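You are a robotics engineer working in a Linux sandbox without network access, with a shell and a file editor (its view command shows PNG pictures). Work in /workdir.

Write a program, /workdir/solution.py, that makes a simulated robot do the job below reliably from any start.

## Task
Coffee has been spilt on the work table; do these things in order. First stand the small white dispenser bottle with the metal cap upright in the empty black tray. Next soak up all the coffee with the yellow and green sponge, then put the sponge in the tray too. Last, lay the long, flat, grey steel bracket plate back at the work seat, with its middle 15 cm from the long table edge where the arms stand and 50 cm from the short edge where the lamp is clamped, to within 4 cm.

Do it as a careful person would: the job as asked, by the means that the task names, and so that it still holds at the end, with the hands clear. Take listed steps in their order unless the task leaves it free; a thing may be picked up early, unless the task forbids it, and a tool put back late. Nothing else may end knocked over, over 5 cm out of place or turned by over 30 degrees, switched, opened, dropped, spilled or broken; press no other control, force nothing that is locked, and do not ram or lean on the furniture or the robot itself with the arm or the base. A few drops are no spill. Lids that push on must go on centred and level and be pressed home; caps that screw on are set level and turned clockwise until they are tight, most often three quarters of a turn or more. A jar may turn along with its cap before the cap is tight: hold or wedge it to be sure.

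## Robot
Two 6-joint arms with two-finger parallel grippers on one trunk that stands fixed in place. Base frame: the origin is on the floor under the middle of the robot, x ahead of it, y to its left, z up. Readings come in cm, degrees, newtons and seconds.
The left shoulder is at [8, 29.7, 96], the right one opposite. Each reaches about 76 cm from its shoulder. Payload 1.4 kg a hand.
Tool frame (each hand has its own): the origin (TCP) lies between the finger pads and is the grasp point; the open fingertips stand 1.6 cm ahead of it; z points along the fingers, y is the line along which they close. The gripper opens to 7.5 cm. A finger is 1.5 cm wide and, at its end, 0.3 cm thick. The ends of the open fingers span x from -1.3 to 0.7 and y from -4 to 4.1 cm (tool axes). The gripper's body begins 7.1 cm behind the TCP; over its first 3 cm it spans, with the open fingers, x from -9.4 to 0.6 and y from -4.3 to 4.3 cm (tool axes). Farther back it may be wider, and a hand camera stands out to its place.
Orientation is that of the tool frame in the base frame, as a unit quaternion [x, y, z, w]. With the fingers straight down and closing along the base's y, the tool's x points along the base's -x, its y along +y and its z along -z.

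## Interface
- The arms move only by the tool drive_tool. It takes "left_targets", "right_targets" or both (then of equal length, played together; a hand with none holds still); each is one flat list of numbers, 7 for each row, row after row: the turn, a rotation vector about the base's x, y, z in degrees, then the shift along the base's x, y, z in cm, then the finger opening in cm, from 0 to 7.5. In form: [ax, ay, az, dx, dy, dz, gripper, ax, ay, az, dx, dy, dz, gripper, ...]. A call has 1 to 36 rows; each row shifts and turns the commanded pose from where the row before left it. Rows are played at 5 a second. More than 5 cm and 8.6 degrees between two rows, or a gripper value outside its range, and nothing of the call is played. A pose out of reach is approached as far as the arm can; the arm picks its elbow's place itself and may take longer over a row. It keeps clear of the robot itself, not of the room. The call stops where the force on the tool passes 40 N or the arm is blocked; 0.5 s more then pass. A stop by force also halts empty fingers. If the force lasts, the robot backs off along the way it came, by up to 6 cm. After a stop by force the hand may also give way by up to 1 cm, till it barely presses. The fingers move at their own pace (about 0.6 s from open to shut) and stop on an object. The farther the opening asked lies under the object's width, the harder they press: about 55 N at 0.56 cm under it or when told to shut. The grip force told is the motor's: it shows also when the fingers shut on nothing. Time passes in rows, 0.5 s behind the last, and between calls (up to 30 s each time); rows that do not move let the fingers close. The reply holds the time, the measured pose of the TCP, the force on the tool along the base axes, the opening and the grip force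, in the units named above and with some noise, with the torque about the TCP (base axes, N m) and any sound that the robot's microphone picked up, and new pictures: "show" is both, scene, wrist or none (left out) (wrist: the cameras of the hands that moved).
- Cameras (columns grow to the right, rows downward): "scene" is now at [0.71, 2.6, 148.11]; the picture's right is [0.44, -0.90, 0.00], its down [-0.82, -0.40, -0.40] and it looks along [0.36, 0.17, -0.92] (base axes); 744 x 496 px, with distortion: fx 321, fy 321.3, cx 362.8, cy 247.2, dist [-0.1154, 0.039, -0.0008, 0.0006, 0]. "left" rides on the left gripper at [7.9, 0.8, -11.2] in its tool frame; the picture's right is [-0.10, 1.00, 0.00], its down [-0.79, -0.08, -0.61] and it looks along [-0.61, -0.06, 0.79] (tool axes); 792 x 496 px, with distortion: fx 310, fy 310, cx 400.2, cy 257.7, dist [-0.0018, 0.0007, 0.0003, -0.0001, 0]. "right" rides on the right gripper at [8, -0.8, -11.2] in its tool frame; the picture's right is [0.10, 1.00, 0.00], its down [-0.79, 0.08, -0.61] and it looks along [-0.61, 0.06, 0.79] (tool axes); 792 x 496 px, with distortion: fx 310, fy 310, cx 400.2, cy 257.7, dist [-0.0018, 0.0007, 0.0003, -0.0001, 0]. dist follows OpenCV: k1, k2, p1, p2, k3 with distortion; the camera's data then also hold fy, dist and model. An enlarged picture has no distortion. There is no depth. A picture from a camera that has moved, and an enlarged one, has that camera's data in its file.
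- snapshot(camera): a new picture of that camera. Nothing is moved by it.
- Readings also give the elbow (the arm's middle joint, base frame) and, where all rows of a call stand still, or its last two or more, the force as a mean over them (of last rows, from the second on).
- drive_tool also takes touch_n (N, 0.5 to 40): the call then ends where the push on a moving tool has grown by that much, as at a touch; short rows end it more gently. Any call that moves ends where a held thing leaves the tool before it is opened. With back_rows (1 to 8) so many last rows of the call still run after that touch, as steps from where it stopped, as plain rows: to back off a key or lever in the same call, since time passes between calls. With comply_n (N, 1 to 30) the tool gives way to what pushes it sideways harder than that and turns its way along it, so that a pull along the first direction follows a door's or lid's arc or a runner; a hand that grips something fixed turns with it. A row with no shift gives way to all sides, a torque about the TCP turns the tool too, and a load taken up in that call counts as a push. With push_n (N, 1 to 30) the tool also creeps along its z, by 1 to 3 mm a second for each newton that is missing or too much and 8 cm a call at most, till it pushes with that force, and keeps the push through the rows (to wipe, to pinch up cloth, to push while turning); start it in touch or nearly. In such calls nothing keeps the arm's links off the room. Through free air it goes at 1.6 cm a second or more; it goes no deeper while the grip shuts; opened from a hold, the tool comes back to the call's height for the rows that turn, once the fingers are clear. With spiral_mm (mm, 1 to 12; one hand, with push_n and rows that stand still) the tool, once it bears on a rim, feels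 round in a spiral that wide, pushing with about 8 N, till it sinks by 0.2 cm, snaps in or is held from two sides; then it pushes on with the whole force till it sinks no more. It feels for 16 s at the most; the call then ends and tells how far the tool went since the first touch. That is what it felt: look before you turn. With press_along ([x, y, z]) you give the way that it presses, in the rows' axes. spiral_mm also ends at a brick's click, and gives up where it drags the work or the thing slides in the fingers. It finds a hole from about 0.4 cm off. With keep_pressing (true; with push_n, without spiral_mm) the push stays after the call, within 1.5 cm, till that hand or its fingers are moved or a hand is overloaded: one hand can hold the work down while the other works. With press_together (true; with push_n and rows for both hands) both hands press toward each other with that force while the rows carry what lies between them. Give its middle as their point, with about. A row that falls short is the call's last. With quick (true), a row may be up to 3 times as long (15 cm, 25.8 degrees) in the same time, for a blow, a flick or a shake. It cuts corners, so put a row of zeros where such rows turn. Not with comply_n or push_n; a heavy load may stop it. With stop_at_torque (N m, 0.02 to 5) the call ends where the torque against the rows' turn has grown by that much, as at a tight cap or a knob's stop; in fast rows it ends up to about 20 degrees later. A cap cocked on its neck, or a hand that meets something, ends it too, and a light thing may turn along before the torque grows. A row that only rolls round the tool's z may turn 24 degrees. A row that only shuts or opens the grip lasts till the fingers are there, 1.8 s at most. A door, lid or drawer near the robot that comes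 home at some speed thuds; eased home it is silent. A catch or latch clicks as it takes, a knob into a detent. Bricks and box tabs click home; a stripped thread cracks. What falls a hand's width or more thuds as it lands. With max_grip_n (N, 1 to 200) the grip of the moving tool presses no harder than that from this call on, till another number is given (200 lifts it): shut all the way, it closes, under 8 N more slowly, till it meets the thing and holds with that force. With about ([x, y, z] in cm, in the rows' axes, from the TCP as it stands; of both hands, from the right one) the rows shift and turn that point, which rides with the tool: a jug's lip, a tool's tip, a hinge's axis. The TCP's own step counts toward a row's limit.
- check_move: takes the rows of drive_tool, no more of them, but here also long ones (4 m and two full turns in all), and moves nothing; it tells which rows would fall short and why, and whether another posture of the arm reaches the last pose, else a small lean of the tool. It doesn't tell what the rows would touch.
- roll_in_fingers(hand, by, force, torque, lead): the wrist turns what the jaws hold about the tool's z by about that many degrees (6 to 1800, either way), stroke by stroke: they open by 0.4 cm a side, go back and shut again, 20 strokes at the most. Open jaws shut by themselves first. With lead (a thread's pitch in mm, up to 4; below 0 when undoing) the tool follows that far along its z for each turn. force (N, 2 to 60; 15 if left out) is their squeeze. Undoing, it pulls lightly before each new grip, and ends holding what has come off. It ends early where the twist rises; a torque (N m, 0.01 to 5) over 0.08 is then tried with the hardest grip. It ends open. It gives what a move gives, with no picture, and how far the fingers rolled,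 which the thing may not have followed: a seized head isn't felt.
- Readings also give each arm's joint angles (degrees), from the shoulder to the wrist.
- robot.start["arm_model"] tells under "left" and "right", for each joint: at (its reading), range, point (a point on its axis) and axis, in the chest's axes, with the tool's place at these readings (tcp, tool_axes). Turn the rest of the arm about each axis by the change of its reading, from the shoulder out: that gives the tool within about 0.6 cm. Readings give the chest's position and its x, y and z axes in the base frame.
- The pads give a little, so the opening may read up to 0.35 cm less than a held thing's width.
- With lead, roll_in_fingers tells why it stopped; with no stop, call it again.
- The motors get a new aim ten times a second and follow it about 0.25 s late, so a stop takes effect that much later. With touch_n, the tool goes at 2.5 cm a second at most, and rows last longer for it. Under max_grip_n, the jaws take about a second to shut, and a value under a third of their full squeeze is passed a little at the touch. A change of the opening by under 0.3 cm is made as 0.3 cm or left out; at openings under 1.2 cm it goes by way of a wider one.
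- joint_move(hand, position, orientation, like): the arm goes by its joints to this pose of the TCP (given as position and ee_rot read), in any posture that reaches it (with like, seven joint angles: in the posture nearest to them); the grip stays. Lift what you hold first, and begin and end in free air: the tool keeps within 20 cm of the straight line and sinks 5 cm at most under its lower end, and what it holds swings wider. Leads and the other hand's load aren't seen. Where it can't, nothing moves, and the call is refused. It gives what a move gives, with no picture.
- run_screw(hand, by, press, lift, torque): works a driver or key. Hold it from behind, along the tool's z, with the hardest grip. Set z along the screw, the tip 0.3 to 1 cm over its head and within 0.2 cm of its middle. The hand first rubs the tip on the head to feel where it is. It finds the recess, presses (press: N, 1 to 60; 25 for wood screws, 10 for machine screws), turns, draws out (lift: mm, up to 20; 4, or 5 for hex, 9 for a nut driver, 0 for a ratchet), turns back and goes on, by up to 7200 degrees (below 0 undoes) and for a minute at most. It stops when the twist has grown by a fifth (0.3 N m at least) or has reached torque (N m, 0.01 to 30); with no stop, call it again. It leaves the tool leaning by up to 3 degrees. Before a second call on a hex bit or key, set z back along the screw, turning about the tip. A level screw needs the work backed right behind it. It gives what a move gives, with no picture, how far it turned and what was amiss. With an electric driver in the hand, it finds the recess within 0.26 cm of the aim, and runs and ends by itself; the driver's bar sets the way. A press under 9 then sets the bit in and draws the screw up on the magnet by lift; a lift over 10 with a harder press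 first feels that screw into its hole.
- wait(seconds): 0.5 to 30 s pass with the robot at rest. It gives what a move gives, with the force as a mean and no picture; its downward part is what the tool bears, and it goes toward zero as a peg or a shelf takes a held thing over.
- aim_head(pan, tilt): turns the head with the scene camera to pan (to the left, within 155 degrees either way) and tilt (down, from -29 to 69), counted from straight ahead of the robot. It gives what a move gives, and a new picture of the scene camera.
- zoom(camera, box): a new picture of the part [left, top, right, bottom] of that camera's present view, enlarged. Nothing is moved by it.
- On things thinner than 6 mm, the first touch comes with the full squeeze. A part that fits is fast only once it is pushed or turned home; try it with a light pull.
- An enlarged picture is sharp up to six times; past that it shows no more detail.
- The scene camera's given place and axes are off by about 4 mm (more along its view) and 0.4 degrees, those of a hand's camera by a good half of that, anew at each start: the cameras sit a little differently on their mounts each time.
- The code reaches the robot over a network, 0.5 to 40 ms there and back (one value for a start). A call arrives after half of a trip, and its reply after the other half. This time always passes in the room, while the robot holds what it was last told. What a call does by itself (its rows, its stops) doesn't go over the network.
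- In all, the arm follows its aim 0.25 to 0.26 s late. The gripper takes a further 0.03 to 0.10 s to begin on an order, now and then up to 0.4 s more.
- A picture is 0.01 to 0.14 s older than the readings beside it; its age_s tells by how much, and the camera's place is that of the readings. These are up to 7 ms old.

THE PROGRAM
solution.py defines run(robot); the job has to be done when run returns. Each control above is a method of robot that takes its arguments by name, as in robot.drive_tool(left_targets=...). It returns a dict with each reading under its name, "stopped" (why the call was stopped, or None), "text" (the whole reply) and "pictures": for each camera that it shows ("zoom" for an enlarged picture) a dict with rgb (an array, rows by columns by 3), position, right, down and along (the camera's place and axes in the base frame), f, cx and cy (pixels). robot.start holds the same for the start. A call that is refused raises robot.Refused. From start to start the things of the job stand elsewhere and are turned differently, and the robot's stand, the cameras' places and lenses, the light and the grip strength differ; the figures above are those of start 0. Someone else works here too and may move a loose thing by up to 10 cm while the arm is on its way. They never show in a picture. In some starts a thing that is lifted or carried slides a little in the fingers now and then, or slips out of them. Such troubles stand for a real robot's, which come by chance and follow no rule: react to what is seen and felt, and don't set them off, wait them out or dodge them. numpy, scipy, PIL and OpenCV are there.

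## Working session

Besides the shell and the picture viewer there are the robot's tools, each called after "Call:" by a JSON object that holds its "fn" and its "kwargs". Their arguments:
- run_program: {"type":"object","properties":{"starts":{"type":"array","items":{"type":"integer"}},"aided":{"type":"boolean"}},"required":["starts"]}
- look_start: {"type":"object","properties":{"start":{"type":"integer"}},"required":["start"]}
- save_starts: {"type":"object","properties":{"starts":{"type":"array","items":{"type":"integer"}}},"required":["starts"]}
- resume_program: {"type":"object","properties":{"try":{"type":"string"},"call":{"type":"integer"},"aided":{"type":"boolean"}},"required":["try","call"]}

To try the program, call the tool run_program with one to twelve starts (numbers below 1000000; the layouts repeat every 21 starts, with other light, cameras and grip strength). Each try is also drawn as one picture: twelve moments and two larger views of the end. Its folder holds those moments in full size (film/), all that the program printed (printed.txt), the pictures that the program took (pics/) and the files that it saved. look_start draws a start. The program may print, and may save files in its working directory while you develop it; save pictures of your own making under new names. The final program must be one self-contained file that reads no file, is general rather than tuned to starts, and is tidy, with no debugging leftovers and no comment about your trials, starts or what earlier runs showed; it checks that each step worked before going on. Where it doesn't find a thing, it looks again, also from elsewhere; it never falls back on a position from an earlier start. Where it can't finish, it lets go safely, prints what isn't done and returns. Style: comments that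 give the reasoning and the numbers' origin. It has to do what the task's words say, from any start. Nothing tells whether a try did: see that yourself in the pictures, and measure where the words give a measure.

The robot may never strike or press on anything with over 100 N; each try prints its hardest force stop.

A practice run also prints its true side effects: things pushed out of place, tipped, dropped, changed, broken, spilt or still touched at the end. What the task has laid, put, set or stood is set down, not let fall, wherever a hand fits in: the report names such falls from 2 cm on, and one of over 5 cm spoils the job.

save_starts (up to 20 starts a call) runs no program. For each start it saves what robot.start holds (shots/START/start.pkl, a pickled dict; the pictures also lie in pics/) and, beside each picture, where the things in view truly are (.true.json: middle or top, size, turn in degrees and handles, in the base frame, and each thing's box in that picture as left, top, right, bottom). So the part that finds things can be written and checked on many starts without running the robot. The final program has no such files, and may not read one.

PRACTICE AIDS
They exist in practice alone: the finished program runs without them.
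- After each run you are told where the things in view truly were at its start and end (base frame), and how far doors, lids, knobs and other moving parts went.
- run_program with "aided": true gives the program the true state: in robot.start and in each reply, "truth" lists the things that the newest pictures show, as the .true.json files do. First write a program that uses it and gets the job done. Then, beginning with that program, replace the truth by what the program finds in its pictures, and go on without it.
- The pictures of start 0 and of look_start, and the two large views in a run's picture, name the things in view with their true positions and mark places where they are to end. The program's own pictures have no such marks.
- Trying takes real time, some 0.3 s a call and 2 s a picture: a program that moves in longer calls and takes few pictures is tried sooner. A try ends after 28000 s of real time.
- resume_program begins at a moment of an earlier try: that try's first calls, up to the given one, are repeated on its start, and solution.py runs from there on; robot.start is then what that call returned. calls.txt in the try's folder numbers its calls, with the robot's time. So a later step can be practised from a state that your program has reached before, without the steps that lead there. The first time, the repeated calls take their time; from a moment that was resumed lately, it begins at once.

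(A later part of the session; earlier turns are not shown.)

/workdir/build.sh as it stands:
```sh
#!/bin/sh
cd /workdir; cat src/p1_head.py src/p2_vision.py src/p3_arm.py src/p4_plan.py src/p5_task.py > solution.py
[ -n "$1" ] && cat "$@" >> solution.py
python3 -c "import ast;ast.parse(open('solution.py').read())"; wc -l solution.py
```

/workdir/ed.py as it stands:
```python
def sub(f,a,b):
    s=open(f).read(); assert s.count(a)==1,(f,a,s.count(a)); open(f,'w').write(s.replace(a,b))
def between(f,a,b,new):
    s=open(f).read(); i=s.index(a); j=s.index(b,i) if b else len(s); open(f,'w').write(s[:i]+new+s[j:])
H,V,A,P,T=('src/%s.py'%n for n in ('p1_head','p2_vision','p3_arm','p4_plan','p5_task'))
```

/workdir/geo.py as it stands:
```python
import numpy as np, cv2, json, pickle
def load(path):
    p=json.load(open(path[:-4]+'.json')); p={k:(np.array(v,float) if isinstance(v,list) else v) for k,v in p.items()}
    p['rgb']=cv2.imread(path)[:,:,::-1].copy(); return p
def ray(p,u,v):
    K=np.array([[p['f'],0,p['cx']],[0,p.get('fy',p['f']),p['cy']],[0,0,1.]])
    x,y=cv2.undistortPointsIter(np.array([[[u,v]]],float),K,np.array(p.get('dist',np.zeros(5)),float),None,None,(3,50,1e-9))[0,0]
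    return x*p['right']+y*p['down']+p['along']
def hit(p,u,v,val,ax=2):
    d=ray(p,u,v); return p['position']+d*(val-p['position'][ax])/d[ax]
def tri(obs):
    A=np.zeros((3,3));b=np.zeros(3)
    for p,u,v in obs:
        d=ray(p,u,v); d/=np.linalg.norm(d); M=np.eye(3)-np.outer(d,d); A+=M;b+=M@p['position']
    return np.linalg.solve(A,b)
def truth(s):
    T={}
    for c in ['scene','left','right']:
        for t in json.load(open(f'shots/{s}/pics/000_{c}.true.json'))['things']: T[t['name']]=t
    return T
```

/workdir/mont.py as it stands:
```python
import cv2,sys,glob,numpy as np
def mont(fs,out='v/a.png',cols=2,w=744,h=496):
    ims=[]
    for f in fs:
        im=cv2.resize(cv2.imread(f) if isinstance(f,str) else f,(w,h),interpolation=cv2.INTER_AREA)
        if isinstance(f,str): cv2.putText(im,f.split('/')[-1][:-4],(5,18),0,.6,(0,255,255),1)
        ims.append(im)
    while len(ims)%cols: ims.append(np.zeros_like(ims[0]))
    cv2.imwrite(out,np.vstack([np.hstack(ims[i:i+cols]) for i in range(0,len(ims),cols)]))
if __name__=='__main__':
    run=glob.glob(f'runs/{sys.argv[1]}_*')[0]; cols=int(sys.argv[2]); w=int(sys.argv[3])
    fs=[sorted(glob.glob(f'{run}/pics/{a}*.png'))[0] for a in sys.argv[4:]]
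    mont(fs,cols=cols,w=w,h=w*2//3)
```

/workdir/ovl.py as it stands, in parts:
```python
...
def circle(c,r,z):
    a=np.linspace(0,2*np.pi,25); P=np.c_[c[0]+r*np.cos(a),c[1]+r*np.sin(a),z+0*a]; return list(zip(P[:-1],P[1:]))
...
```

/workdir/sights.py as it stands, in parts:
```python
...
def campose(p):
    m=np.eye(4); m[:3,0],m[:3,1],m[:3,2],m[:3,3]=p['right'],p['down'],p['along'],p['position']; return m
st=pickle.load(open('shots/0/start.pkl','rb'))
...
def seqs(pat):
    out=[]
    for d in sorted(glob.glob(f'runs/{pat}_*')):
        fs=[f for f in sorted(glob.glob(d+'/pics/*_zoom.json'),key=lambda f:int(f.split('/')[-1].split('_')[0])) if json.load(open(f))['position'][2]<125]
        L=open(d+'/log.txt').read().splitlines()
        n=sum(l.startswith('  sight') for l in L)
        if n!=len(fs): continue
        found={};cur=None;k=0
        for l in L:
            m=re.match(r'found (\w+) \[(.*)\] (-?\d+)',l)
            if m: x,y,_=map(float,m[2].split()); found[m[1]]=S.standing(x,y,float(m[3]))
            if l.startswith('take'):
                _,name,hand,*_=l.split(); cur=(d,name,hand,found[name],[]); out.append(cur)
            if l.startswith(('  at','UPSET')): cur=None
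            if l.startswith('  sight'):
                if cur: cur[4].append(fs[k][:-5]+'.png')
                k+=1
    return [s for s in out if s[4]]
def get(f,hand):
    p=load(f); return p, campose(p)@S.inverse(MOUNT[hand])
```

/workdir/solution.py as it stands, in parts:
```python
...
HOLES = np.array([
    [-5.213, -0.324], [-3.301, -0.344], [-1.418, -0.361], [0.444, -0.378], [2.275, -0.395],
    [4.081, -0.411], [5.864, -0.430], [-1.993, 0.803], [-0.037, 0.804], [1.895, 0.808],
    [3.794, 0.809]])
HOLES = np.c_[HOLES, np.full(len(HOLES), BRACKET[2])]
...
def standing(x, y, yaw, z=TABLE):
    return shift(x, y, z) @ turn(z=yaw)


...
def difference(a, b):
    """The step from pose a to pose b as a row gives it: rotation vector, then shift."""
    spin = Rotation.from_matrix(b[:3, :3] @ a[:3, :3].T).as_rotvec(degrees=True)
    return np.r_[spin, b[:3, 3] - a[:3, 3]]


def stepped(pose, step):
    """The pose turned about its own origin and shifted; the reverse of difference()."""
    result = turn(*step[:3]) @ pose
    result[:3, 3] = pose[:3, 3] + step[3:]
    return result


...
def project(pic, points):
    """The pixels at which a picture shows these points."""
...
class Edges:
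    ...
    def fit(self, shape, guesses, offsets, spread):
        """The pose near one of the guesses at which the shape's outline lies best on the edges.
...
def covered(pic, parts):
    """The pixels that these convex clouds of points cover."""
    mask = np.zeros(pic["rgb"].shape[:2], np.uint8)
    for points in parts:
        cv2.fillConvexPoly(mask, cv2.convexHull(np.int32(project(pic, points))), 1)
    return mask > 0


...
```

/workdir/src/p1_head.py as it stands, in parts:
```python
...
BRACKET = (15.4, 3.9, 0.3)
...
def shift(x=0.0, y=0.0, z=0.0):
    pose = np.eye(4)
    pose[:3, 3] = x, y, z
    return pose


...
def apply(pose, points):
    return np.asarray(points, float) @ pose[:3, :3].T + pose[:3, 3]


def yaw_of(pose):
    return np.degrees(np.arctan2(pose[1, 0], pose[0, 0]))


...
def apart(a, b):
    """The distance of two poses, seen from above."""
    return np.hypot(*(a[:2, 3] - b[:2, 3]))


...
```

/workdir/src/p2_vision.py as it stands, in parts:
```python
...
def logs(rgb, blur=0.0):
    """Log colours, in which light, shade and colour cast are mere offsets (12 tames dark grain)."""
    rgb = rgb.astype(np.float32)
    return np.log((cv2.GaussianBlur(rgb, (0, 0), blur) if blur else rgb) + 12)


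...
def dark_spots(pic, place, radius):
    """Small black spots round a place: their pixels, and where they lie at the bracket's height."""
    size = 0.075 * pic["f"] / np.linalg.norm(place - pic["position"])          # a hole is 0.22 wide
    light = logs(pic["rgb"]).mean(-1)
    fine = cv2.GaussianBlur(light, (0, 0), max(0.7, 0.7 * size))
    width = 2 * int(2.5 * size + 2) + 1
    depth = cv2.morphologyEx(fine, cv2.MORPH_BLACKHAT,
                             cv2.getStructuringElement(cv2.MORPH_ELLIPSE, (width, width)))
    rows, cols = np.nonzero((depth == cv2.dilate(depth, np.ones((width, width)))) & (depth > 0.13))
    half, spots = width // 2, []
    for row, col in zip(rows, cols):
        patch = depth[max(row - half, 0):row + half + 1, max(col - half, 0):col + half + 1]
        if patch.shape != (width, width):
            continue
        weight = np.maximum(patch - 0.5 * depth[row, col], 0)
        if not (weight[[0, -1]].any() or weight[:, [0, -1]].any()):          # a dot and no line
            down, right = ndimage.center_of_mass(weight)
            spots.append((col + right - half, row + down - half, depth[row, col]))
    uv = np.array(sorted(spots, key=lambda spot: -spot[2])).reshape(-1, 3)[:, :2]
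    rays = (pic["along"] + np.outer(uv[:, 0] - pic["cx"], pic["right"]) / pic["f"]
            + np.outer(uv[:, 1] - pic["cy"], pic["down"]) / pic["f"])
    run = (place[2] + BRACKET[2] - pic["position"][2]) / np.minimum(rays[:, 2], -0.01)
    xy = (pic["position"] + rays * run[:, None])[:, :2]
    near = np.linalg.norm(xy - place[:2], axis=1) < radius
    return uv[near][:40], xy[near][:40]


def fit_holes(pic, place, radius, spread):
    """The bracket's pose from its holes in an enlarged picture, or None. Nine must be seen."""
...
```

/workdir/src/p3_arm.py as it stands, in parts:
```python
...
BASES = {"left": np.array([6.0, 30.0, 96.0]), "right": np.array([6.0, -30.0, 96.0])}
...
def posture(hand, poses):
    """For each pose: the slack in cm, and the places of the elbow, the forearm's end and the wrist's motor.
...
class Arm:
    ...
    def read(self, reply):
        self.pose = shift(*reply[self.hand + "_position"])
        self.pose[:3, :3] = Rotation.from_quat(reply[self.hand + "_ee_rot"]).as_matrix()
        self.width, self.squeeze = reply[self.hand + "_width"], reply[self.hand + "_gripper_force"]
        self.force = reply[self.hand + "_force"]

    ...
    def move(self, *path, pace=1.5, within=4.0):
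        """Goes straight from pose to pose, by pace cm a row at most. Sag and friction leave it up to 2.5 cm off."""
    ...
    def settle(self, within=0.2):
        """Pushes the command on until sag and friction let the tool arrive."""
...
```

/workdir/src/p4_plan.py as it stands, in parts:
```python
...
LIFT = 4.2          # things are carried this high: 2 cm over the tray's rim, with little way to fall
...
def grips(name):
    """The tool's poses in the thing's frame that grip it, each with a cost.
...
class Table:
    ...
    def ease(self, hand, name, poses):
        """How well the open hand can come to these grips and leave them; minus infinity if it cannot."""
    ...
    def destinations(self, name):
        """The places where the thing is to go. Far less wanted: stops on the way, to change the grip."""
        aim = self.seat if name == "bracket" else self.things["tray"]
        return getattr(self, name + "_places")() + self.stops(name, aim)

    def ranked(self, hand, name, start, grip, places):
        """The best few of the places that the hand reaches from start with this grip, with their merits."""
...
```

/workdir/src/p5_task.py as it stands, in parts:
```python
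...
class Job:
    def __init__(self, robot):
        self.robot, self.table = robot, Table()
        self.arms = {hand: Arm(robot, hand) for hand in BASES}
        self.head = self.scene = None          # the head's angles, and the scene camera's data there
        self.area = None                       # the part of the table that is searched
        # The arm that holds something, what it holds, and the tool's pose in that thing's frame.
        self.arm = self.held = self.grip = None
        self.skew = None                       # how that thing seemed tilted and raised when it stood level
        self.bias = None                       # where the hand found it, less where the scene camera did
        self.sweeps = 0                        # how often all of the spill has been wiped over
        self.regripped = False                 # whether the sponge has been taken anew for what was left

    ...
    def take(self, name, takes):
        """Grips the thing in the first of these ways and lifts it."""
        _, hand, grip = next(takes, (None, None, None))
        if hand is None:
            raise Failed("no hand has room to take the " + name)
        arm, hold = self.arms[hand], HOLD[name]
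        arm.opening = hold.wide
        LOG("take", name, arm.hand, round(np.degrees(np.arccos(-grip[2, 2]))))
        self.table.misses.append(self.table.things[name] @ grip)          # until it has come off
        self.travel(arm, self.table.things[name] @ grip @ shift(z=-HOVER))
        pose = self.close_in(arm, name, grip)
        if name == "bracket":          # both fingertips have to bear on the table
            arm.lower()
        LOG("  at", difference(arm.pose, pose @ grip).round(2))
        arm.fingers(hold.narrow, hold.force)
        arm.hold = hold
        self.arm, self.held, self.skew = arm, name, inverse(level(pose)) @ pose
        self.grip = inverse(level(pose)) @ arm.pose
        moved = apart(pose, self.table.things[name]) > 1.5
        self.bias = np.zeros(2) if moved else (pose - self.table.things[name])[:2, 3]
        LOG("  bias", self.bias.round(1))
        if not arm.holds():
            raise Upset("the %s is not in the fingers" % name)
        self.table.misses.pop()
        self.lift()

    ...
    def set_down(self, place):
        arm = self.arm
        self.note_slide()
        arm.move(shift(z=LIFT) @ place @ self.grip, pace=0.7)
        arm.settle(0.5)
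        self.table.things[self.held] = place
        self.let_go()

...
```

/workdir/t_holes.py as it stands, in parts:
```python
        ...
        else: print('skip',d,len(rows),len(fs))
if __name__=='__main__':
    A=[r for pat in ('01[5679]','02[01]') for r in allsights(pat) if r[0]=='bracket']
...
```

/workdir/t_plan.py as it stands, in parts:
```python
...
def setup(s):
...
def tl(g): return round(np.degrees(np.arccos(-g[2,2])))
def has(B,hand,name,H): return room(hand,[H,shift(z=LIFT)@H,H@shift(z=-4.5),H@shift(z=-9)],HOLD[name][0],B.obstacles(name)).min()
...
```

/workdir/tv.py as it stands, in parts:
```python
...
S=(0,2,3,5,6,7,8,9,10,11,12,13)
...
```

View /workdir/v/a.png

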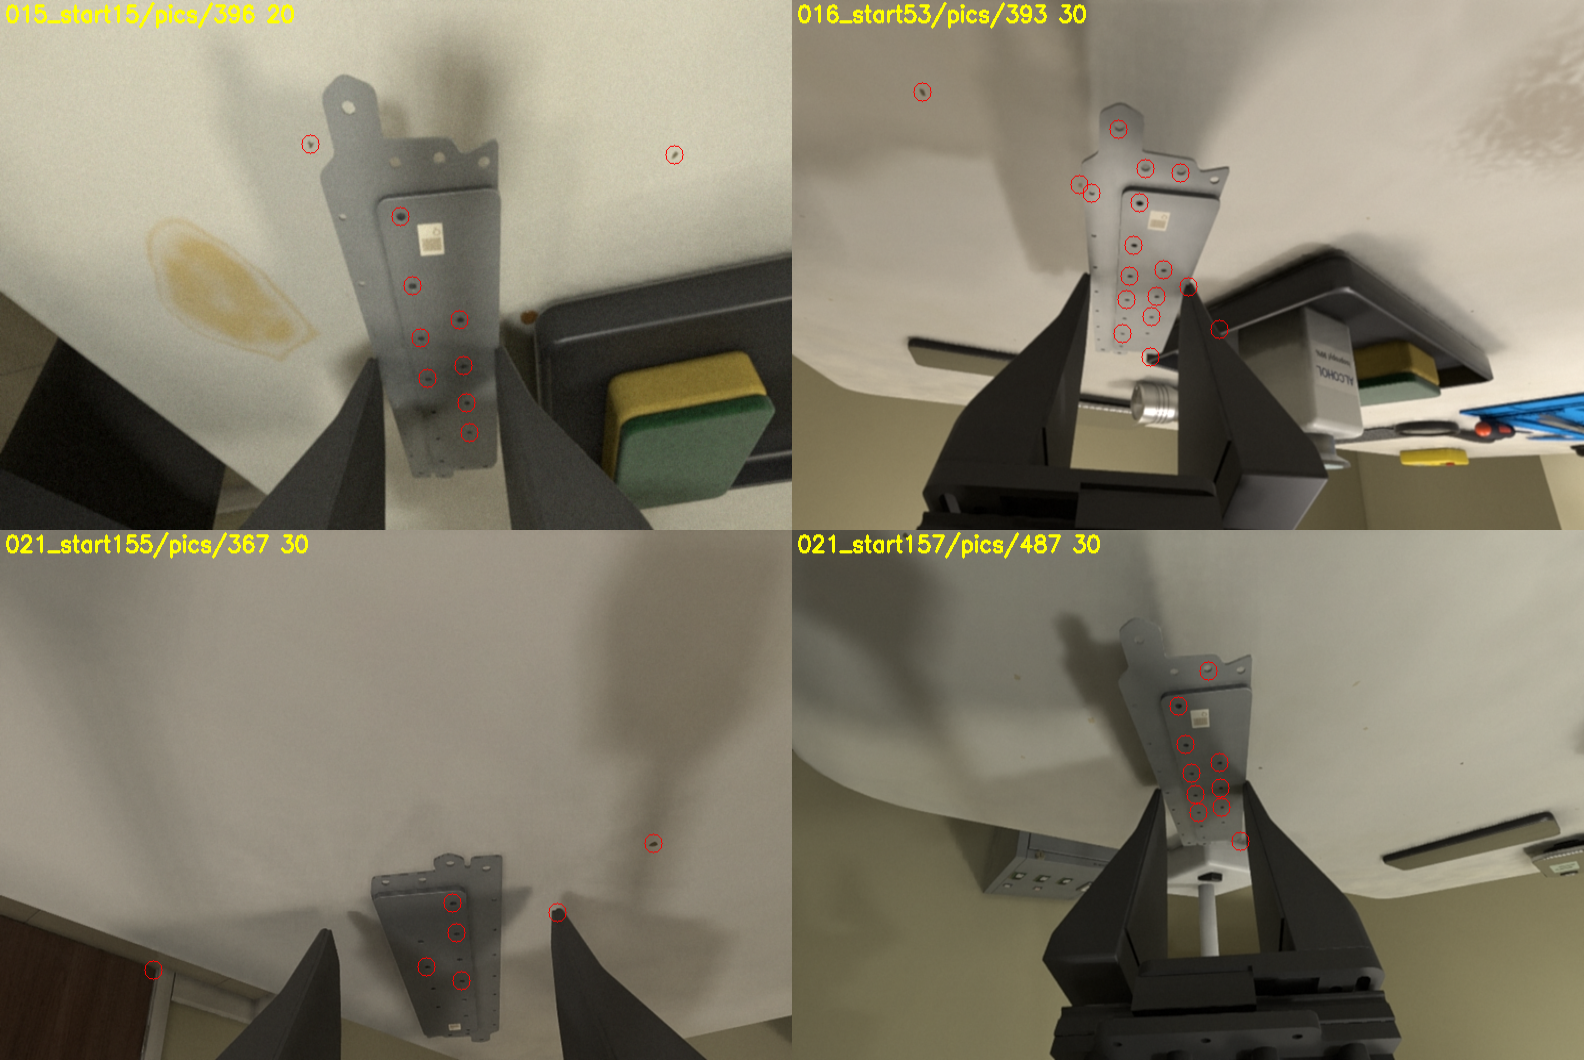

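```bash
cd /workdir && cat > t_h3.py <<'EOF'
from sights import *
import cv2
from scipy import ndimage
S.LOG=lambda *a:None
A=pickle.load(open('v/A.pkl','rb'))
def spots(pic, place, radius, k, thr, dist):
    size = k * pic["f"] / (np.linalg.norm(place - pic["position"])+dist)
    light = S.logs(pic["rgb"]).mean(-1)
    fine = cv2.GaussianBlur(light, (0, 0), max(0.7, 0.7 * size))
    width = 2 * int(2.5 * 0.075*pic["f"] / np.linalg.norm(place - pic["position"]) + 2) + 1
    depth = cv2.morphologyEx(fine, cv2.MORPH_BLACKHAT, cv2.getStructuringElement(cv2.MORPH_ELLIPSE, (width, width)))
    rows, cols = np.nonzero((depth == cv2.dilate(depth, np.ones((width, width)))) & (depth > thr))
    half, spots = width // 2, []
    for row, col in zip(rows, cols):
        patch = depth[max(row - half, 0):row + half + 1, max(col - half, 0):col + half + 1]
        if patch.shape != (width, width): continue
        weight = np.maximum(patch - 0.5 * depth[row, col], 0)
        if not (weight[[0, -1]].any() or weight[:, [0, -1]].any()):
            down, right = ndimage.center_of_mass(weight)
            spots.append((col + right - half, row + down - half, depth[row, col]))
    uv = np.array(sorted(spots, key=lambda spot: -spot[2])).reshape(-1, 3)[:, :2]
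    rays = (pic["along"] + np.outer(uv[:, 0] - pic["cx"], pic["right"]) / pic["f"] + np.outer(uv[:, 1] - pic["cy"], pic["down"]) / pic["f"])
    run = (place[2] + S.BRACKET[2] - pic["position"][2]) / np.minimum(rays[:, 2], -0.01)
    xy = (pic["position"] + rays * run[:, None])[:, :2]
    near = np.linalg.norm(xy - place[:2], axis=1) < radius
    return uv[near][:40], xy[near][:40]
from multiprocessing import Pool
def one(a):
    r,k,thr=a
    p,tool=get(r[4],r[1])
    held = tool[2,3]>79.5 and r[5]
    z=tool[2,3]-1.6 if r[5] else 75.3
    tip=S.apply(tool,[0,0,1.6])
    pl=tip+tool[:3,2]*(z-tip[2])/tool[2,2]
    S.dark_spots=lambda pic,place,radius: spots(pic,place,radius,k,thr,0)
    po=S.fit_holes(p,pl,11,np.array([3,3,4,2,2,1.5]))
    return po
if __name__=='__main__':
    # held?  fingers are near the axis when held: use the log order instead
    B=[]
    for r in A:
        B.append(r)
    import collections
    out=[]
    for d in sorted({r[4].split('/pics')[0] for r in A}):
        L=open(d+'/log.txt').read().splitlines(); name=None; held=False; hs=[]
        for l in L:
            if l.startswith('take'): name=l.split()[1]; held=False
            if l.startswith('  at'): held=True
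            if l.startswith('  sight') and name=='bracket': hs.append(held)
        rs=[r for r in A if r[4].startswith(d+'/')]
        out+=[(*r,h) for r,h in zip(rs,hs)]
    pickle.dump(out,open('v/B.pkl','wb'))
    with Pool() as P:
        for k,thr in ((.075,.13),(.075,.08),(.04,.13),(.04,.09),(.03,.1),(.02,.13),(.02,.1)):
            R=P.map(one,[(r,k,thr) for r in out])
            print(k,thr,sum(x is None for x in R),[r[4][5:-9].replace('/pics/',':').replace('_start','_') for r,x in zip(out,R) if x is None])
EOF
nproc; timeout 550 python3 t_h3.py
```

```text
2
0.075 0.13 8 ['015_15:396', '016_53:393', '016_53:404', '019_137:358', '021_155:367', '021_155:391', '021_157:453', '021_157:487']
0.075 0.08 3 ['019_137:358', '021_155:367', '021_155:391']
0.04 0.13 1 ['019_137:358']
0.04 0.09 1 ['019_137:358']
0.03 0.1 2 ['017_104:350', '019_137:358']
0.02 0.13 2 ['017_104:350', '019_137:358']
0.02 0.1 2 ['017_104:350', '019_137:358']
```

```bash
cd /workdir && python3 - <<'EOF'
from mont import mont
mont(['runs/019_start137/pics/358_zoom.png','runs/021_start155/pics/391_zoom.png'],cols=2,w=640,h=430)
EOF
grep -n -B12 -A3 "False" runs/019_start137/log.txt | cut -c1-150 | tail -20
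```

```text
474-found bottle [55.6  5.6 75.3] 63
475-  fit sponge scene 0.97
476-found sponge [58.5 16.6 75. ] 168
477-take bracket right 30
478-    . r 4 [ 26.9 -38.4  95.6] [-1.6 -1.2  1.   0.4  0.7  0.5] 6.19 [-2.8, 0.3, -1.0]
479-    . r 1 [ 26.9 -38.4  95.6] [-1.5 -1.2  1.   0.4  0.7  0.5] 6.19 [-2.7, 0.1, -0.9]
480-    . r 12 [43.2 -8.7 85.4] [ 0.3 -1.8 -0.   0.3  0.4  0.9] 6.19 [-5.1, -3.9, 0.8]
481-    . r 1 [43.2 -8.7 85.4] [ 0.3 -1.8 -0.   0.3  0.4  0.9] 6.19 [-3.1, -3.0, 0.6]
482-    . r 2 [43.2 -8.8 84.8] [ 0.1 -1.2  0.2  0.3  0.2  0.3] 6.19 [-0.4, 0.8, 2.1]
483-  sight None [ 1.6  0.7 -2.4  0.2  0.  -0.1]
484-  off 9.0 -0.19
485-    . r 5 [45.3 -8.3 80.3] [-0.7 -0.4  0.9 -0.   0.1 -0.1] 6.19 [-2.6, -1.2, 1.7]
486:  sight 0.05 False
487-UPSET the bracket is no longer where it was
488-    . r 3 [44.4 -8.3 82.3] [-0.1 -0.4  0.5  0.5  0.4 -0.6] 6.19 [4.7, 1.5, -1.9]
489-    . r 1 [44.4 -8.3 82.3] [-0.1 -0.4  0.5  0.5  0.4 -0.6] 6.19 [4.5, 1.6, -1.1]
```

View /workdir/v/a.png

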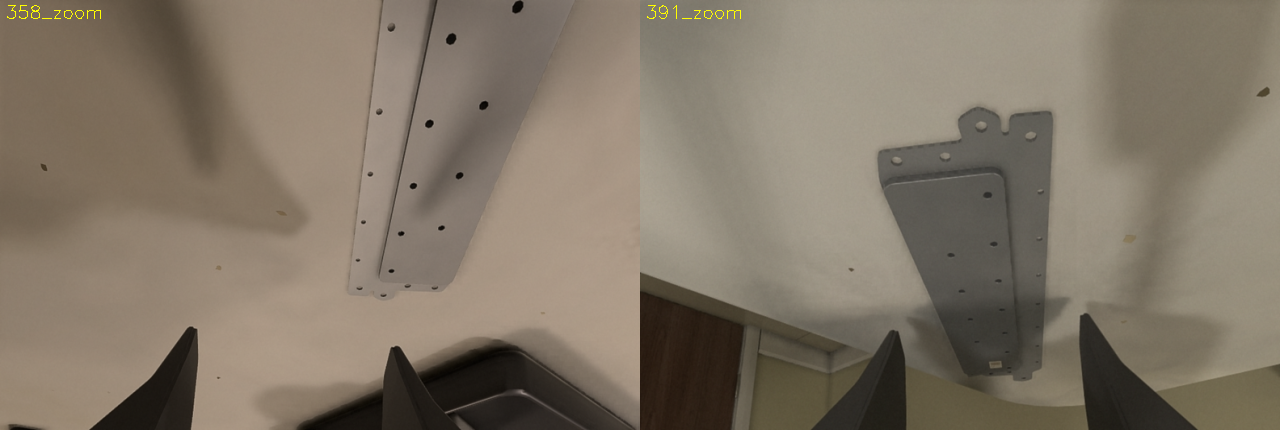

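```bash
cd /workdir && python3 - <<'EOF'
from ed import *
sub(V,'''    size = 0.075 * pic["f"] / np.linalg.norm(place - pic["position"])          # a hole is 0.22 wide
    light = logs(pic["rgb"]).mean(-1)
    fine = cv2.GaussianBlur(light, (0, 0), max(0.7, 0.7 * size))
''','''    ray = place - pic["position"]
    size = 0.075 * pic["f"] / np.linalg.norm(ray)          # a hole is 0.22 wide
    slim = size * abs(ray[2]) / np.linalg.norm(ray)        # and looks slimmer from low down
    fine = cv2.GaussianBlur(logs(pic["rgb"]).mean(-1), (0, 0), max(0.7, 0.6 * slim))
''')
sub(V,"& (depth > 0.13))","& (depth > 0.11))")
EOF
./build.sh && cat > t_h4.py <<'EOF'
from sights import *
S.LOG=lambda *a:None
out=pickle.load(open('v/B.pkl','rb'))
def one(r):
    p,tool=get(r[4],r[1])
    z=tool[2,3]-1.6 if r[5] else 75.3
    tip=S.apply(tool,[0,0,1.6])
    pl=tip+tool[:3,2]*(z-tip[2])/tool[2,2]
    return S.fit_holes(p,pl,11,np.array([3,3,4,2,2,1.5]))
from multiprocessing import Pool
with Pool() as P: R=P.map(one,out)
print(len(R),[r[4][5:-9] for r,x in zip(out,R) if x is None])
EOF
python3 t_h4.py; ls; sed -n 1,60p tv.py
```

```text
1427 solution.py
179 ['017_start104/pics/350', '019_start137/pics/358']
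base.py
build.sh
d.py
dev.py
disp1.txt
e1.py
e2.py
e3.py
e4.py
ed.py
film.py
fit2.py
fit_self.py
geo.py
log.txt
meas.py
mont.py
ovl.py
pics
res.py
runs
shots
sights.py
slip.py
sm.sh
solution.py
src
start0
t_bot.py
t_disp.py
t_drop.py
t_green.py
t_h2.py
t_h3.py
t_h4.py
t_holes.py
t_plan.py
t_ring.py
t_sight.py
t_tip.py
tv.py
tv2.py
v
x1.py
x2.py
x5.py
import glob,sys,time
exec(open('src/p1_head.py').read()+open('src/p2_vision.py').read())
from geo import load,truth
from mont import mont
g=lambda s,k:sorted(glob.glob(f'runs/008_start{s}/pics/*_{k}.png'))
S=(0,2,3,5,6,7,8,9,10,11,12,13)
def w(a,m): return round((a+m/2)%m-m/2,1)
def err(P,t,yaw,m): return (P[:2,3]-t['centre'][:2]).round(1).tolist(),float(w(yaw_of(P)-yaw,m))
def drawfit(E,shape,P,im=None):
    im=E.pic['rgb'][:,:,::-1].copy() if im is None else im
    im[E.distance.min(0)==0]=(0,255,255)
    for u,v in project(E.pic,apply(P,E.outline(shape,P)[0])): cv2.circle(im,(int(u+.5),int(v+.5)),2,(0,0,255),-1)
    return im
if __name__=='__main__':
  ims=[]
  for s in S:
    t0=time.time(); T=truth(s); gl=np.array(T['stained table front']['top']); sc=[load(f) for f in g(s,'scene')]; z=[load(f) for f in g(s,'zoom')]
    e,f=straight_edge(TopView(sc[1],(26,90,-50,-12),.25),1,-1); n,fn=straight_edge(TopView(sc[2],(5,32,54,100),.25),0,-1)
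    print(s,'right',(e[:,1]-(gl[1]-47)).round(1),round(f,2),'near',(n[:,0]-(gl[0]-11)).round(1),round(fn,2),end=' ')
    A=(12,80,gl[1]-47,50); V=TopView(z[0],A,.25,TABLE+2.2)
    x,y,a,c=V.matches(np.clip(-V.light,0,1.2),TRAY[:2],.8,np.arange(0,180,3),hollow=True)[0]
    E=dark_edges(z[0]); P,q=fit_standing(E,TRAY_SHAPE,[standing(x,y,a+d) for d in (-2,0,2)],1); t=T['black parts tray']
    print('tray',round(c,2),err(P,t,t['yaw'],180),round(q,2),end=' ')
    V=TopView(z[0],A,.25,TABLE+3.2); m=V.matches(np.clip(greenness(V.colour),0,.3),SPONGE[:2],1,np.arange(0,180,10),2); x,y,a,c=m[0]
    E=green_edges(z[3]); P,q=fit_standing(E,SPONGE_SHAPE,[standing(x,y,a+d) for d in (-5,0,5)],1); t=T['sponge']; cc=np.array(t['corners']); d=cc[0]-cc[3]
    print('sponge',round(c,2),round(m[1][3],2),err(P,t,np.degrees(np.arctan2(d[1],d[0])),180),round(q,2))
    V=TopView(z[0],A,.25,TABLE+9.2); cy=(V.colour[...,1]+V.colour[...,2])/2-V.colour[...,0]; m=V.matches(np.clip(cy,0,.2),(3.4,3.4),1.3,[0,45],2); x,y,a,c=m[0]
    E=light_edges(z[1]); P,q=fit_standing(E,BOTTLE_SHAPE,[standing(x,y,d) for d in range(0,90,6)],1); t=T['alcohol dispenser']; ims.append(drawfit(E,BOTTLE_SHAPE,P))
    print('    bottle',round(c,3),round(m[1][3],3),err(P,t,t['yaw'],90),round(q,2),end=' ')
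    V=TopView(z[0],A,.25,TABLE); bl=V.colour[...,2]-V.colour[...,0]; m=V.matches(np.clip(bl,-.03,.12),(13,3.6),1.,np.arange(0,180,6),2); t=T['steel bracket']
    P=fit_holes(z[2],np.array([m[0][0],m[0][1],TABLE]),12,np.array([.3,.3,5,1,1,.5]))
    print('bracket',round(m[0][3],3),round(m[1][3],3),np.round(np.array(m[0][:2])-t['centre'][:2],1),P is not None and err(P,t,t['yaw']+91.6,360),end=' ')
    E=light_edges(z[0]); P,q=E.fit(LAMP_SHAPE,[standing(x,e[:,1].mean()+3,0) for x in range(28,76,4)],grid(np.arange(-2,2,.25),np.arange(-1.5,1.6,.25),[0]),np.array([.05,.05,1,.5,.5,.05]))
    print('lamp',(P[:2,3]-T['lamp switch']['centre'][:2]).round(1),round(q,2),round(time.time()-t0,1))
  mont(ims[:9],cols=3,w=500,h=336)
```

```bash
cd /workdir && cat > t_h5.py <<'EOF'
from sights import *
import cv2
from mont import mont
out=pickle.load(open('v/B.pkl','rb'))
r=[r for r in out if '017_start104/pics/350' in r[4]][0]
p,tool=get(r[4],r[1]); print(r,p['f'],tool[:3,3])
z=tool[2,3]-1.6 if r[5] else 75.3
tip=S.apply(tool,[0,0,1.6]); pl=tip+tool[:3,2]*(z-tip[2])/tool[2,2]
im=p['rgb'][:,:,::-1].copy()
uv,xy=S.dark_spots(p,pl,11); print(len(uv))
for u,v in uv: cv2.circle(im,(int(u),int(v)),9,(0,0,255),1)
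mont([im],cols=1,w=792,h=500)
EOF
python3 t_h5.py
```

```text
('bracket', 'right', '35', True, 'runs/017_start104/pics/350_zoom.png', False) 535.2 [ 34.21311855 -12.40176882  78.13821565]
25
```

View /workdir/v/a.png

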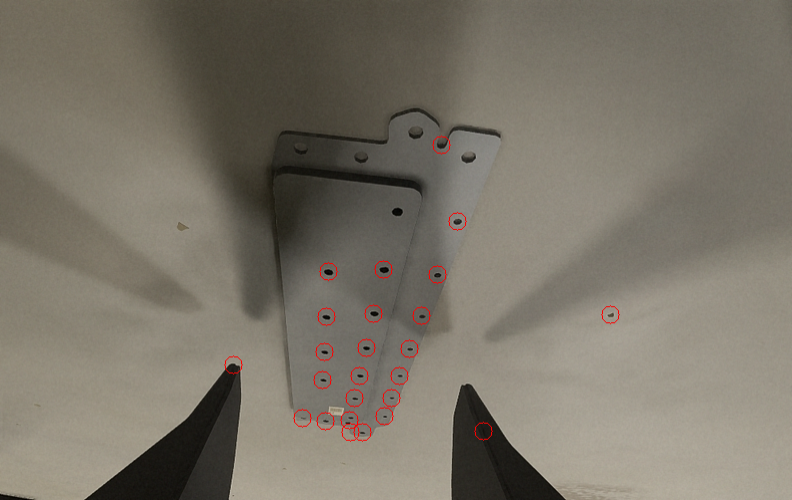

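```bash
cd /workdir && cp solution.py v/sol_before_holes.py && python3 - <<'EOF'
from ed import *
between(V,"def dark_spots(","def covered(",'''def dark_spots(pic, place, radius):
    """Small black spots round a place: their pixels, and where they lie at the bracket's height."""
    ray = place - pic["position"]
    size = 0.22 * pic["f"] / np.linalg.norm(ray)          # of a hole, in pixels
    slim = size * abs(ray[2]) / np.linalg.norm(ray)       # seen from low down
    fine = cv2.GaussianBlur(logs(pic["rgb"]).mean(-1), (0, 0), max(0.7, 0.2 * slim))
    half = int(1.1 * size + 2)
    window = cv2.getStructuringElement(cv2.MORPH_ELLIPSE, (2 * half + 1, 2 * half + 1))
    depth = cv2.morphologyEx(fine, cv2.MORPH_BLACKHAT, window)
    peaks = (depth == cv2.dilate(depth, np.ones((half + 1, half + 1)))) & (depth > 0.11)
    spots = []
    for row, col in np.argwhere(peaks[half:-half, half:-half]):
        patch = depth[row:row + 2 * half + 1, col:col + 2 * half + 1]
        weight = patch - 0.5 * patch[half, half]
        blobs, _ = ndimage.label(weight > 0)
        weight = np.where(blobs == blobs[half, half], weight, 0)
        if not (weight[[0, -1]].any() or weight[:, [0, -1]].any()):          # a dot and no line
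            down, right = ndimage.center_of_mass(weight)
            spots.append((col + right, row + down, patch[half, half]))
    uv = np.array(sorted(spots, key=lambda spot: -spot[2])).reshape(-1, 3)[:, :2]
    rays = (pic["along"] + np.outer(uv[:, 0] - pic["cx"], pic["right"]) / pic["f"]
            + np.outer(uv[:, 1] - pic["cy"], pic["down"]) / pic["f"])
    run = (place[2] + BRACKET[2] - pic["position"][2]) / np.minimum(rays[:, 2], -0.01)
    xy = (pic["position"] + rays * run[:, None])[:, :2]
    near = np.linalg.norm(xy - place[:2], axis=1) < radius
    return uv[near][:40], xy[near][:40]


def fit_holes(pic, place, radius, spread):
    """The bracket's pose from its holes in an enlarged picture, or None. Nine must be seen."""
    uv, xy = dark_spots(pic, place, radius)
    spots, holes = xy @ [1, 1j], HOLES[:, :2] @ [1, 1j]

    def refined(_, middle, factor, gaps):
        """The number of holes that fit to 1.5 pixels, and the pose at which they do."""
        start = standing(middle.real, middle.imag, np.angle(factor, deg=True), place[2])
        pairs, seen = np.nonzero(gaps.min(1) < 0.45)[0], uv[gaps.argmin(1)]

        def misses(step):
            pixels = project(pic, apply(stepped(start, step * spread), HOLES[pairs])) - seen[pairs]
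            return np.r_[pixels.ravel() / 0.3, step]          # a spot's middle is good to 0.3 pixels

        while len(pairs) >= 9:
            step = optimize.least_squares(misses, np.zeros(6)).x
            errors = 0.3 * np.linalg.norm(misses(step)[:-6].reshape(-1, 2), axis=1)
            if errors.max() < 1.5:
                return len(pairs) - errors.mean(), stepped(start, step * spread)
            pairs = np.delete(pairs, errors.argmax())
        return 0, None

    # Take each two spots for two holes of the long row and count the other holes that then fit.
    # The small holes along the rim make a like pattern, so the best few are all refined.
    tried = []
    for (a, b), (i, j) in itertools.product(itertools.permutations(spots, 2), ((0, 5), (1, 6), (1, 4))):
        factor = (b - a) / (holes[j] - holes[i])
        if 0.75 < abs(factor) < 1.3:
            gaps = abs((a + factor * (holes - holes[i]))[:, None] - spots)
            support = np.maximum(1 - (gaps.min(1) / 0.5) ** 2, 0).sum()
            tried.append((support, a - factor * holes[i], factor, gaps))
    tried.sort(key=lambda entry: -entry[0])
    return max([(0, None), *itertools.starmap(refined, tried[:8])], key=lambda fit: fit[0])[1]


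''')
EOF
./build.sh && cat > t_h4.py <<'EOF'
from sights import *
import importlib.util,sys,time
sp=importlib.util.spec_from_file_location('O','v/old.py'); O=importlib.util.module_from_spec(sp); sp.loader.exec_module(O)
out=pickle.load(open('v/B.pkl','rb'))
def one(r):
    p,tool=get(r[4],r[1])
    z=tool[2,3]-1.6 if r[5] else 75.3
    tip=S.apply(tool,[0,0,1.6])
    pl=tip+tool[:3,2]*(z-tip[2])/tool[2,2]
    t=time.time(); a=S.fit_holes(p,pl,11,np.array([3,3,4,2,2,1.5])); t=time.time()-t
    return a,O.fit_holes(p,pl,11,np.array([3,3,4,2,2,1.5])),t
from multiprocessing import Pool
with Pool() as P: R=P.map(one,out)
print(len(R),[r[4][5:-9] for r,x in zip(out,R) if x[0] is None],max(x[2] for x in R))
D=[(r[4][5:-9],S.difference(x[1],x[0])) for r,x in zip(out,R) if x[0] is not None and x[1] is not None]
print(np.percentile(abs(np.array([d for _,d in D])),[50,90,100],axis=0).round(2))
print([(n,d.round(1)) for n,d in D if abs(d[3:]).max()>.3])
EOF
sed 's/(depth > 0.11))/(depth > 0.13))/; s/0.6 \* slim/0.7 * size/' v/sol_before_holes.py > v/old.py; python3 t_h4.py
```

```text
1430 solution.py
179 ['019_start137/pics/358'] 0.13804388046264648
[[0.05 0.03 0.01 0.   0.   0.  ]
 [0.12 0.1  0.02 0.01 0.01 0.01]
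 [0.39 0.39 0.06 0.04 0.02 0.06]]
[]
```

```bash
cd /workdir && cat > t_h6.py <<'EOF'
from sights import *
import importlib.util,sys,time
sp=importlib.util.spec_from_file_location('O','v/old.py'); O=importlib.util.module_from_spec(sp); sp.loader.exec_module(O)
fs=[f for pat in ('01[679]','021') for f in sorted(glob.glob(f'runs/{pat}_*/pics/*_zoom.json'))]
fs=[f for f in fs if (lambda j:j['position'][2]>130 and j['f']>1500)(json.load(open(f)))]
def one(f):
    p=load(f[:-5]+'.png'); h,w=p['rgb'].shape[:2]
    ray=p['along']+(w/2-p['cx'])/p['f']*p['right']+(h/2-p['cy'])/p['f']*p['down']
    pl=p['position']+ray*(75-p['position'][2])/ray[2]; sp=np.array([.3,.3,4,1,1,.4])
    return S.fit_holes(p,pl,12,sp),O.fit_holes(p,pl,12,sp)
from multiprocessing import Pool
with Pool() as P: R=P.map(one,fs)
import collections
print(collections.Counter((a is not None,b is not None) for a,b in R),[f[5:-10] for f,(a,b) in zip(fs,R) if (a is None)!=(b is None)])
print(np.percentile(abs(np.array([S.difference(a,b) for a,b in R if a is not None and b is not None])),[50,90,100],axis=0).round(2))
EOF
timeout 550 python3 t_h6.py
```

```text
Counter({(False, False): 721, (True, True): 145}) []
[[0.   0.01 0.01 0.   0.   0.  ]
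 [0.01 0.01 0.01 0.01 0.   0.02]
 [0.02 0.03 0.02 0.01 0.01 0.03]]
```

```bash
cd /workdir && python3 - <<'EOF'
from ed import *
sub(T,'''        moved = apart(pose, self.table.things[name]) > 1.5
        self.bias = np.zeros(2) if moved else (pose - self.table.things[name])[:2, 3]
''','''        # Most of the gap between hand and scene camera is alike all over the table, unless it was moved.
        gap = (pose - self.table.things[name])[:2, 3]
        self.bias = 0.7 * gap * (np.linalg.norm(gap) < 2)
''')
sub(T,'''        arm.move(shift(z=LIFT) @ place @ self.grip, pace=0.7)
        arm.settle(0.5)
        self.table.things[self.held] = place''','''        arm.move(shift(*self.bias, LIFT) @ place @ self.grip, pace=0.7)
        arm.settle(0.5)
        self.table.things[self.held] = place''')
sub(T,"# where the hand found it, less where the scene camera did","# what the hand's readings add to a place that the scene camera gives")
EOF
./build.sh; grep -h "  bias" runs/01[679]_*/log.txt runs/021_*/log.txt | awk '{gsub(/[\[\]]/,""); printf "%.1f ", sqrt($2*$2+$3*$3)}'; echo; cat t_plan.py
```

```text
1431 solution.py
0.4 0.7 1.4 1.2 1.0 0.5 0.0 0.6 1.4 0.7 1.5 0.8 0.8 0.2 1.2 0.2 0.7 1.0 0.3 1.0 0.7 1.0 0.2 0.2 0.0 0.6 0.7 0.9 0.9 1.0 0.4 0.7 0.3 0.9 1.2 1.1 0.9 0.8 1.2 0.5 0.0 0.8 0.5 1.0 0.6 0.2 1.1 1.2 0.5 0.6 0.4 0.0 0.9 0.1 1.3 1.1 1.4 0.9 0.3 1.1 1.4 0.2 1.3 0.6 0.6 0.5 0.8 0.9 0.4 0.7 0.7 0.6 0.5 1.2 1.3 1.1 0.7 0.0 0.0 
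import sys,time,pickle
exec(''.join(open(f'src/{f}.py').read() for f in ('p1_head','p2_vision','p3_arm','p4_plan','p5_task')))
from geo import truth
LOG=lambda *a:None
def setup(s):
    class R: start=pickle.load(open(f'shots/{s}/start.pkl','rb'))
    J=Job(R); B=J.table; T=truth(s); gl=T['stained table front']['top']; B.near,B.right=gl[0]-11,gl[1]-47
    B.things['lamp']=standing(B.near+31,B.right+3,0)
    P=grid(np.arange(-5.2,5.3,.5),np.arange(-7.5,7.6,.5),[0]); B.spill=B.wet=P[(P[:,0]/5.25)**2+(P[:,1]/7.5)**2<1]+B.seat[:3,3]+[-3,-2,0]
    for n,k,d in (('bottle','alcohol dispenser',0),('tray','black parts tray',0),('bracket','steel bracket',90)):
        if k in T: B.things[n]=standing(*T[k]['centre'][:2],T[k]['yaw']+d)
    if 'sponge' in T:
        c=np.array(T['sponge']['corners']); e=max((c[0]-c[3],c[0]-c[1]),key=np.linalg.norm); B.things['sponge']=standing(*T['sponge']['centre'][:2],np.degrees(np.arctan2(e[1],e[0])))
    for a in J.arms.values():
        def mv(*p,pace=0,a=a): a.goal=a.pose=p[-1]; J.n.append(len(p))
        a.move=a.glide=mv
    J.n=[]; J.arms['right'].goal=outstretched('right',-50,21); J.park(); J.note_slide=lambda:None
    return J
def tl(g): return round(np.degrees(np.arccos(-g[2,2])))
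def has(B,hand,name,H): return room(hand,[H,shift(z=LIFT)@H,H@shift(z=-4.5),H@shift(z=-9)],HOLD[name][0],B.obstacles(name)).min()
def sim(J,name):
    out=''; B=J.table
    for hop in range(3):
        t0=time.time(); J.n=[]; tk=B.takes(name)
        if name=='sponge' and hop==0: tk=B.wiping_takes()
        _,hand,g=next(tk,(None,None,None))
        if hand is None: raise Failed(out+'no take')
        arm=J.arms[hand]; h1=has(B,hand,name,B.things[name]@g)
        arm.opening=HOLD[name][0]; J.travel(arm,B.things[name]@g@shift(z=-HOVER)); arm.goal=shift(z=LIFT)@B.things[name]@g; J.arm,J.held,J.grip=arm,name,g; arm.width=SIZES[name][1]
        if name=='sponge' and hop==0:
            w,sh=B.lanes(hand,g); J.travel(arm,shift(z=LIFT)@w[0]); out+=f'W{len(w)},{sh:.3f} '
        p=J.carry(B.destinations(name)); B.things[name]=p; J.arm=J.held=None; arm.goal=p@g@shift(z=-HOVER); J.park()
        gp=gaps_to(B.obstacles(name),apply(p,skin(SIZES[name]))).min()
        out+=f'{name[:3]} {hand[0]}{tl(g)} {h1:.1f}/{has(B,hand,name,p@g):.1f}/{gp:.1f} {"".join(map(str,J.n))} {time.time()-t0:.0f}s|'
        if B.in_place(name): break
    return out
def whole(J):
    o=''
    for n in ('bottle','sponge','bracket'):
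        try: o+=sim(J,n)
        except (Upset,Failed) as e: o+=f'{n} FAIL {e!r} | '; J.arm=J.held=None
    return o
if __name__=='__main__':
  for s in range(21): print(s,whole(setup(s)),flush=True)
```

```bash
cd /workdir && timeout 570 python3 t_plan.py 2>&1 | cut -c1-170
```

```text
0 bot l50 2.8/2.1/2.4 111 6s|W24,1.000 spo l20 7.2/2.5/2.5 1111 12s|bra l30 4.3/4.3/4.2 131 2s|
1 bot l45 3.5/3.2/2.4 111 5s|W24,1.000 spo l30 3.2/3.0/2.4 1311 12s|bra l10 3.0/3.7/3.9 111 0s|
2 bot r45 1.5/3.2/2.4 313 3s|W25,1.000 spo l30 3.3/3.0/2.5 1111 15s|bra r20 3.1/3.5/8.5 333 1s|
3 bot r30 1.9/2.2/2.4 333 6s|W18,1.000 spo l0 8.3/1.3/2.5 1111 12s|bra l10 2.7/3.8/6.2 111 0s|
4 bot r45 3.8/4.0/2.4 313 4s|W18,0.993 spo l20 6.5/1.6/2.9 1311 13s|bra l20 5.2/1.7/3.5 111 0s|
5 bot r35 2.6/3.9/2.4 313 6s|W20,0.985 spo l35 3.8/3.0/2.4 1111 14s|bra r0 1.9/2.9/6.2 333 1s|
6 bot r40 3.7/2.3/2.4 313 5s|W27,0.999 spo l35 3.8/3.8/4.1 1111 8s|spo r35 3.8/3.1/1.5 333 3s|bra r0 6.8/3.9/9.8 313 1s|
7 bot r25 2.4/2.2/2.4 333 3s|W16,0.968 spo l35 3.8/2.9/2.4 1111 11s|bra r0 3.8/4.9/7.7 313 1s|
8 bot r40 5.3/2.3/2.4 313 5s|W18,0.998 spo l0 7.1/2.5/2.0 1331 14s|bra l30 4.3/2.1/3.5 111 0s|
9 bot l45 3.6/3.2/1.8 111 5s|W24,0.929 spo l30 5.0/3.0/1.9 1311 12s|bra l0 4.7/3.8/5.8 111 0s|
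10 bot r60 1.4/1.8/2.4 313 5s|W23,1.000 spo l20 4.7/1.6/2.9 1311 13s|bra l30 4.3/4.3/3.6 131 2s|
11 bot r45 3.8/3.3/1.2 313 4s|W24,0.999 spo l45 1.2/1.4/1.8 1331 6s|bra r30 4.3/4.3/4.3 333 2s|
12 bot r55 1.8/2.5/2.4 313 4s|W27,1.000 spo l35 3.8/3.1/1.5 1111 12s|bra l0 1.1/7.6/7.0 111 0s|
13 bot l40 3.8/4.0/2.4 111 5s|W21,0.996 spo l30 2.9/3.0/2.4 1311 11s|bra l0 2.9/2.9/3.6 111 0s|
14 bot r50 2.8/2.6/1.4 313 3s|W27,1.000 spo l35 3.8/2.5/1.1 1131 12s|bra r0 4.6/1.9/14.2 313 1s|
15 bot l40 3.1/4.0/2.4 111 6s|W18,0.947 spo l0 8.3/1.5/2.9 1311 13s|bra l30 3.1/2.7/2.5 111 0s|
16 bot r35 4.1/2.3/2.4 313 5s|W18,1.000 spo l0 7.9/0.9/2.4 1131 11s|bra r20 2.7/3.4/11.4 333 2s|
17 bot r45 4.1/2.5/1.8 313 4s|W20,0.988 spo l0 8.3/1.7/2.0 1111 12s|bra l0 4.7/3.4/5.9 111 0s|
18 bot l35 4.2/3.9/2.4 111 7s|W27,0.926 spo l10 8.2/1.6/2.9 1311 17s|bra l0 1.8/2.2/2.9 111 0s|
19 bot r55 1.7/2.5/2.4 313 3s|W27,1.000 spo l35 3.8/3.1/1.5 1111 13s|bra l30 4.3/4.3/6.1 111 0s|
20 bot r55 2.1/2.5/2.4 313 4s|W27,1.000 spo l35 3.8/0.9/0.8 1131 13s|bra r35 2.8/3.1/4.3 313 1s|
```

```bash
cd /workdir && cat > t_tilt.py <<'EOF'
exec(open('t_plan.py').read().split("if __name__")[0])
for s in (10,12,19,20):
    J=setup(s); B=J.table; th=B.things['bottle']; print(s,th[:2,3].round(1),round(yaw_of(th)),'tray',B.things['tray'][:2,3].round(1), 'lamp',B.things['lamp'][:2,3].round(1))
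    opts,costs=map(np.array,zip(*grips('bottle'))); pl=B.destinations('bottle'); rows=[]
    for hand in BASES:
        m=1.5*B.ease(hand,'bottle',th@opts)-costs
        for k in np.nonzero(m>-np.inf)[0]:
            r=B.ranked(hand,'bottle',th@opts[k],opts[k],pl)
            if r:
                P=th@opts[k]; Q=r[0][1]@opts[k]
                sl=lambda P:min(posture(hand,np.array([P,shift(z=LIFT)@P,P@shift(z=-9)]))[0])
                rows.append((round(m[k]+r[0][0],1),hand[0],tl(opts[k]),round(sl(P),1),round(has(B,hand,'bottle',P),1),round(sl(Q),1),round(has(B,hand,'bottle',Q),1)))
    seen=set()
    for r in sorted(rows,reverse=True):
        if r[1:3] not in seen and len(seen)<5: seen.add(r[1:3]); print('   ',*r)
EOF
python3 t_tilt.py
```

```text
10 [ 49.3 -22.3] -166 tray [52.1 12. ] lamp [ 50. -32.]
    11.0 r 60 6.2 1.4 6.4 1.8
    11.0 r 40 3.5 1.5 5.0 4.0
    11.0 r 35 4.4 1.5 3.3 3.3
    10.7 r 55 8.0 0.9 9.7 2.5
    10.6 r 30 5.2 1.5 4.2 3.2
12 [ 56.9 -20.5] -22 tray [56.9  4.2] lamp [ 50. -32.]
    12.7 r 55 15.6 1.8 9.7 2.5
    12.3 r 45 12.4 1.5 8.4 2.4
    12.2 r 50 14.1 1.5 8.2 2.4
    12.2 r 40 11.8 1.8 7.7 2.4
    11.9 r 35 9.9 1.7 5.8 2.3
19 [ 52.4 -16.8] -47 tray [58.7  1.6] lamp [ 55. -27.]
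    12.0 r 55 14.5 1.7 10.0 2.5
    11.2 r 50 16.3 1.3 8.4 2.4
    10.7 r 45 16.5 1.0 8.8 2.4
    10.6 r 60 12.9 1.4 11.5 1.8
    10.1 r 40 14.7 0.8 6.9 2.3
20 [66.3 -8.3] -18 tray [61.1 13.9] lamp [ 55. -27.]
    5.3 r 55 4.3 2.1 4.0 2.5
    5.1 r 50 2.8 2.8 2.4 2.4
    4.0 r 60 5.8 1.4 5.4 1.8
    3.6 l 60 0.5 0.5 7.9 1.8
    -0.2 r 45 1.1 1.1 2.1 2.1
```

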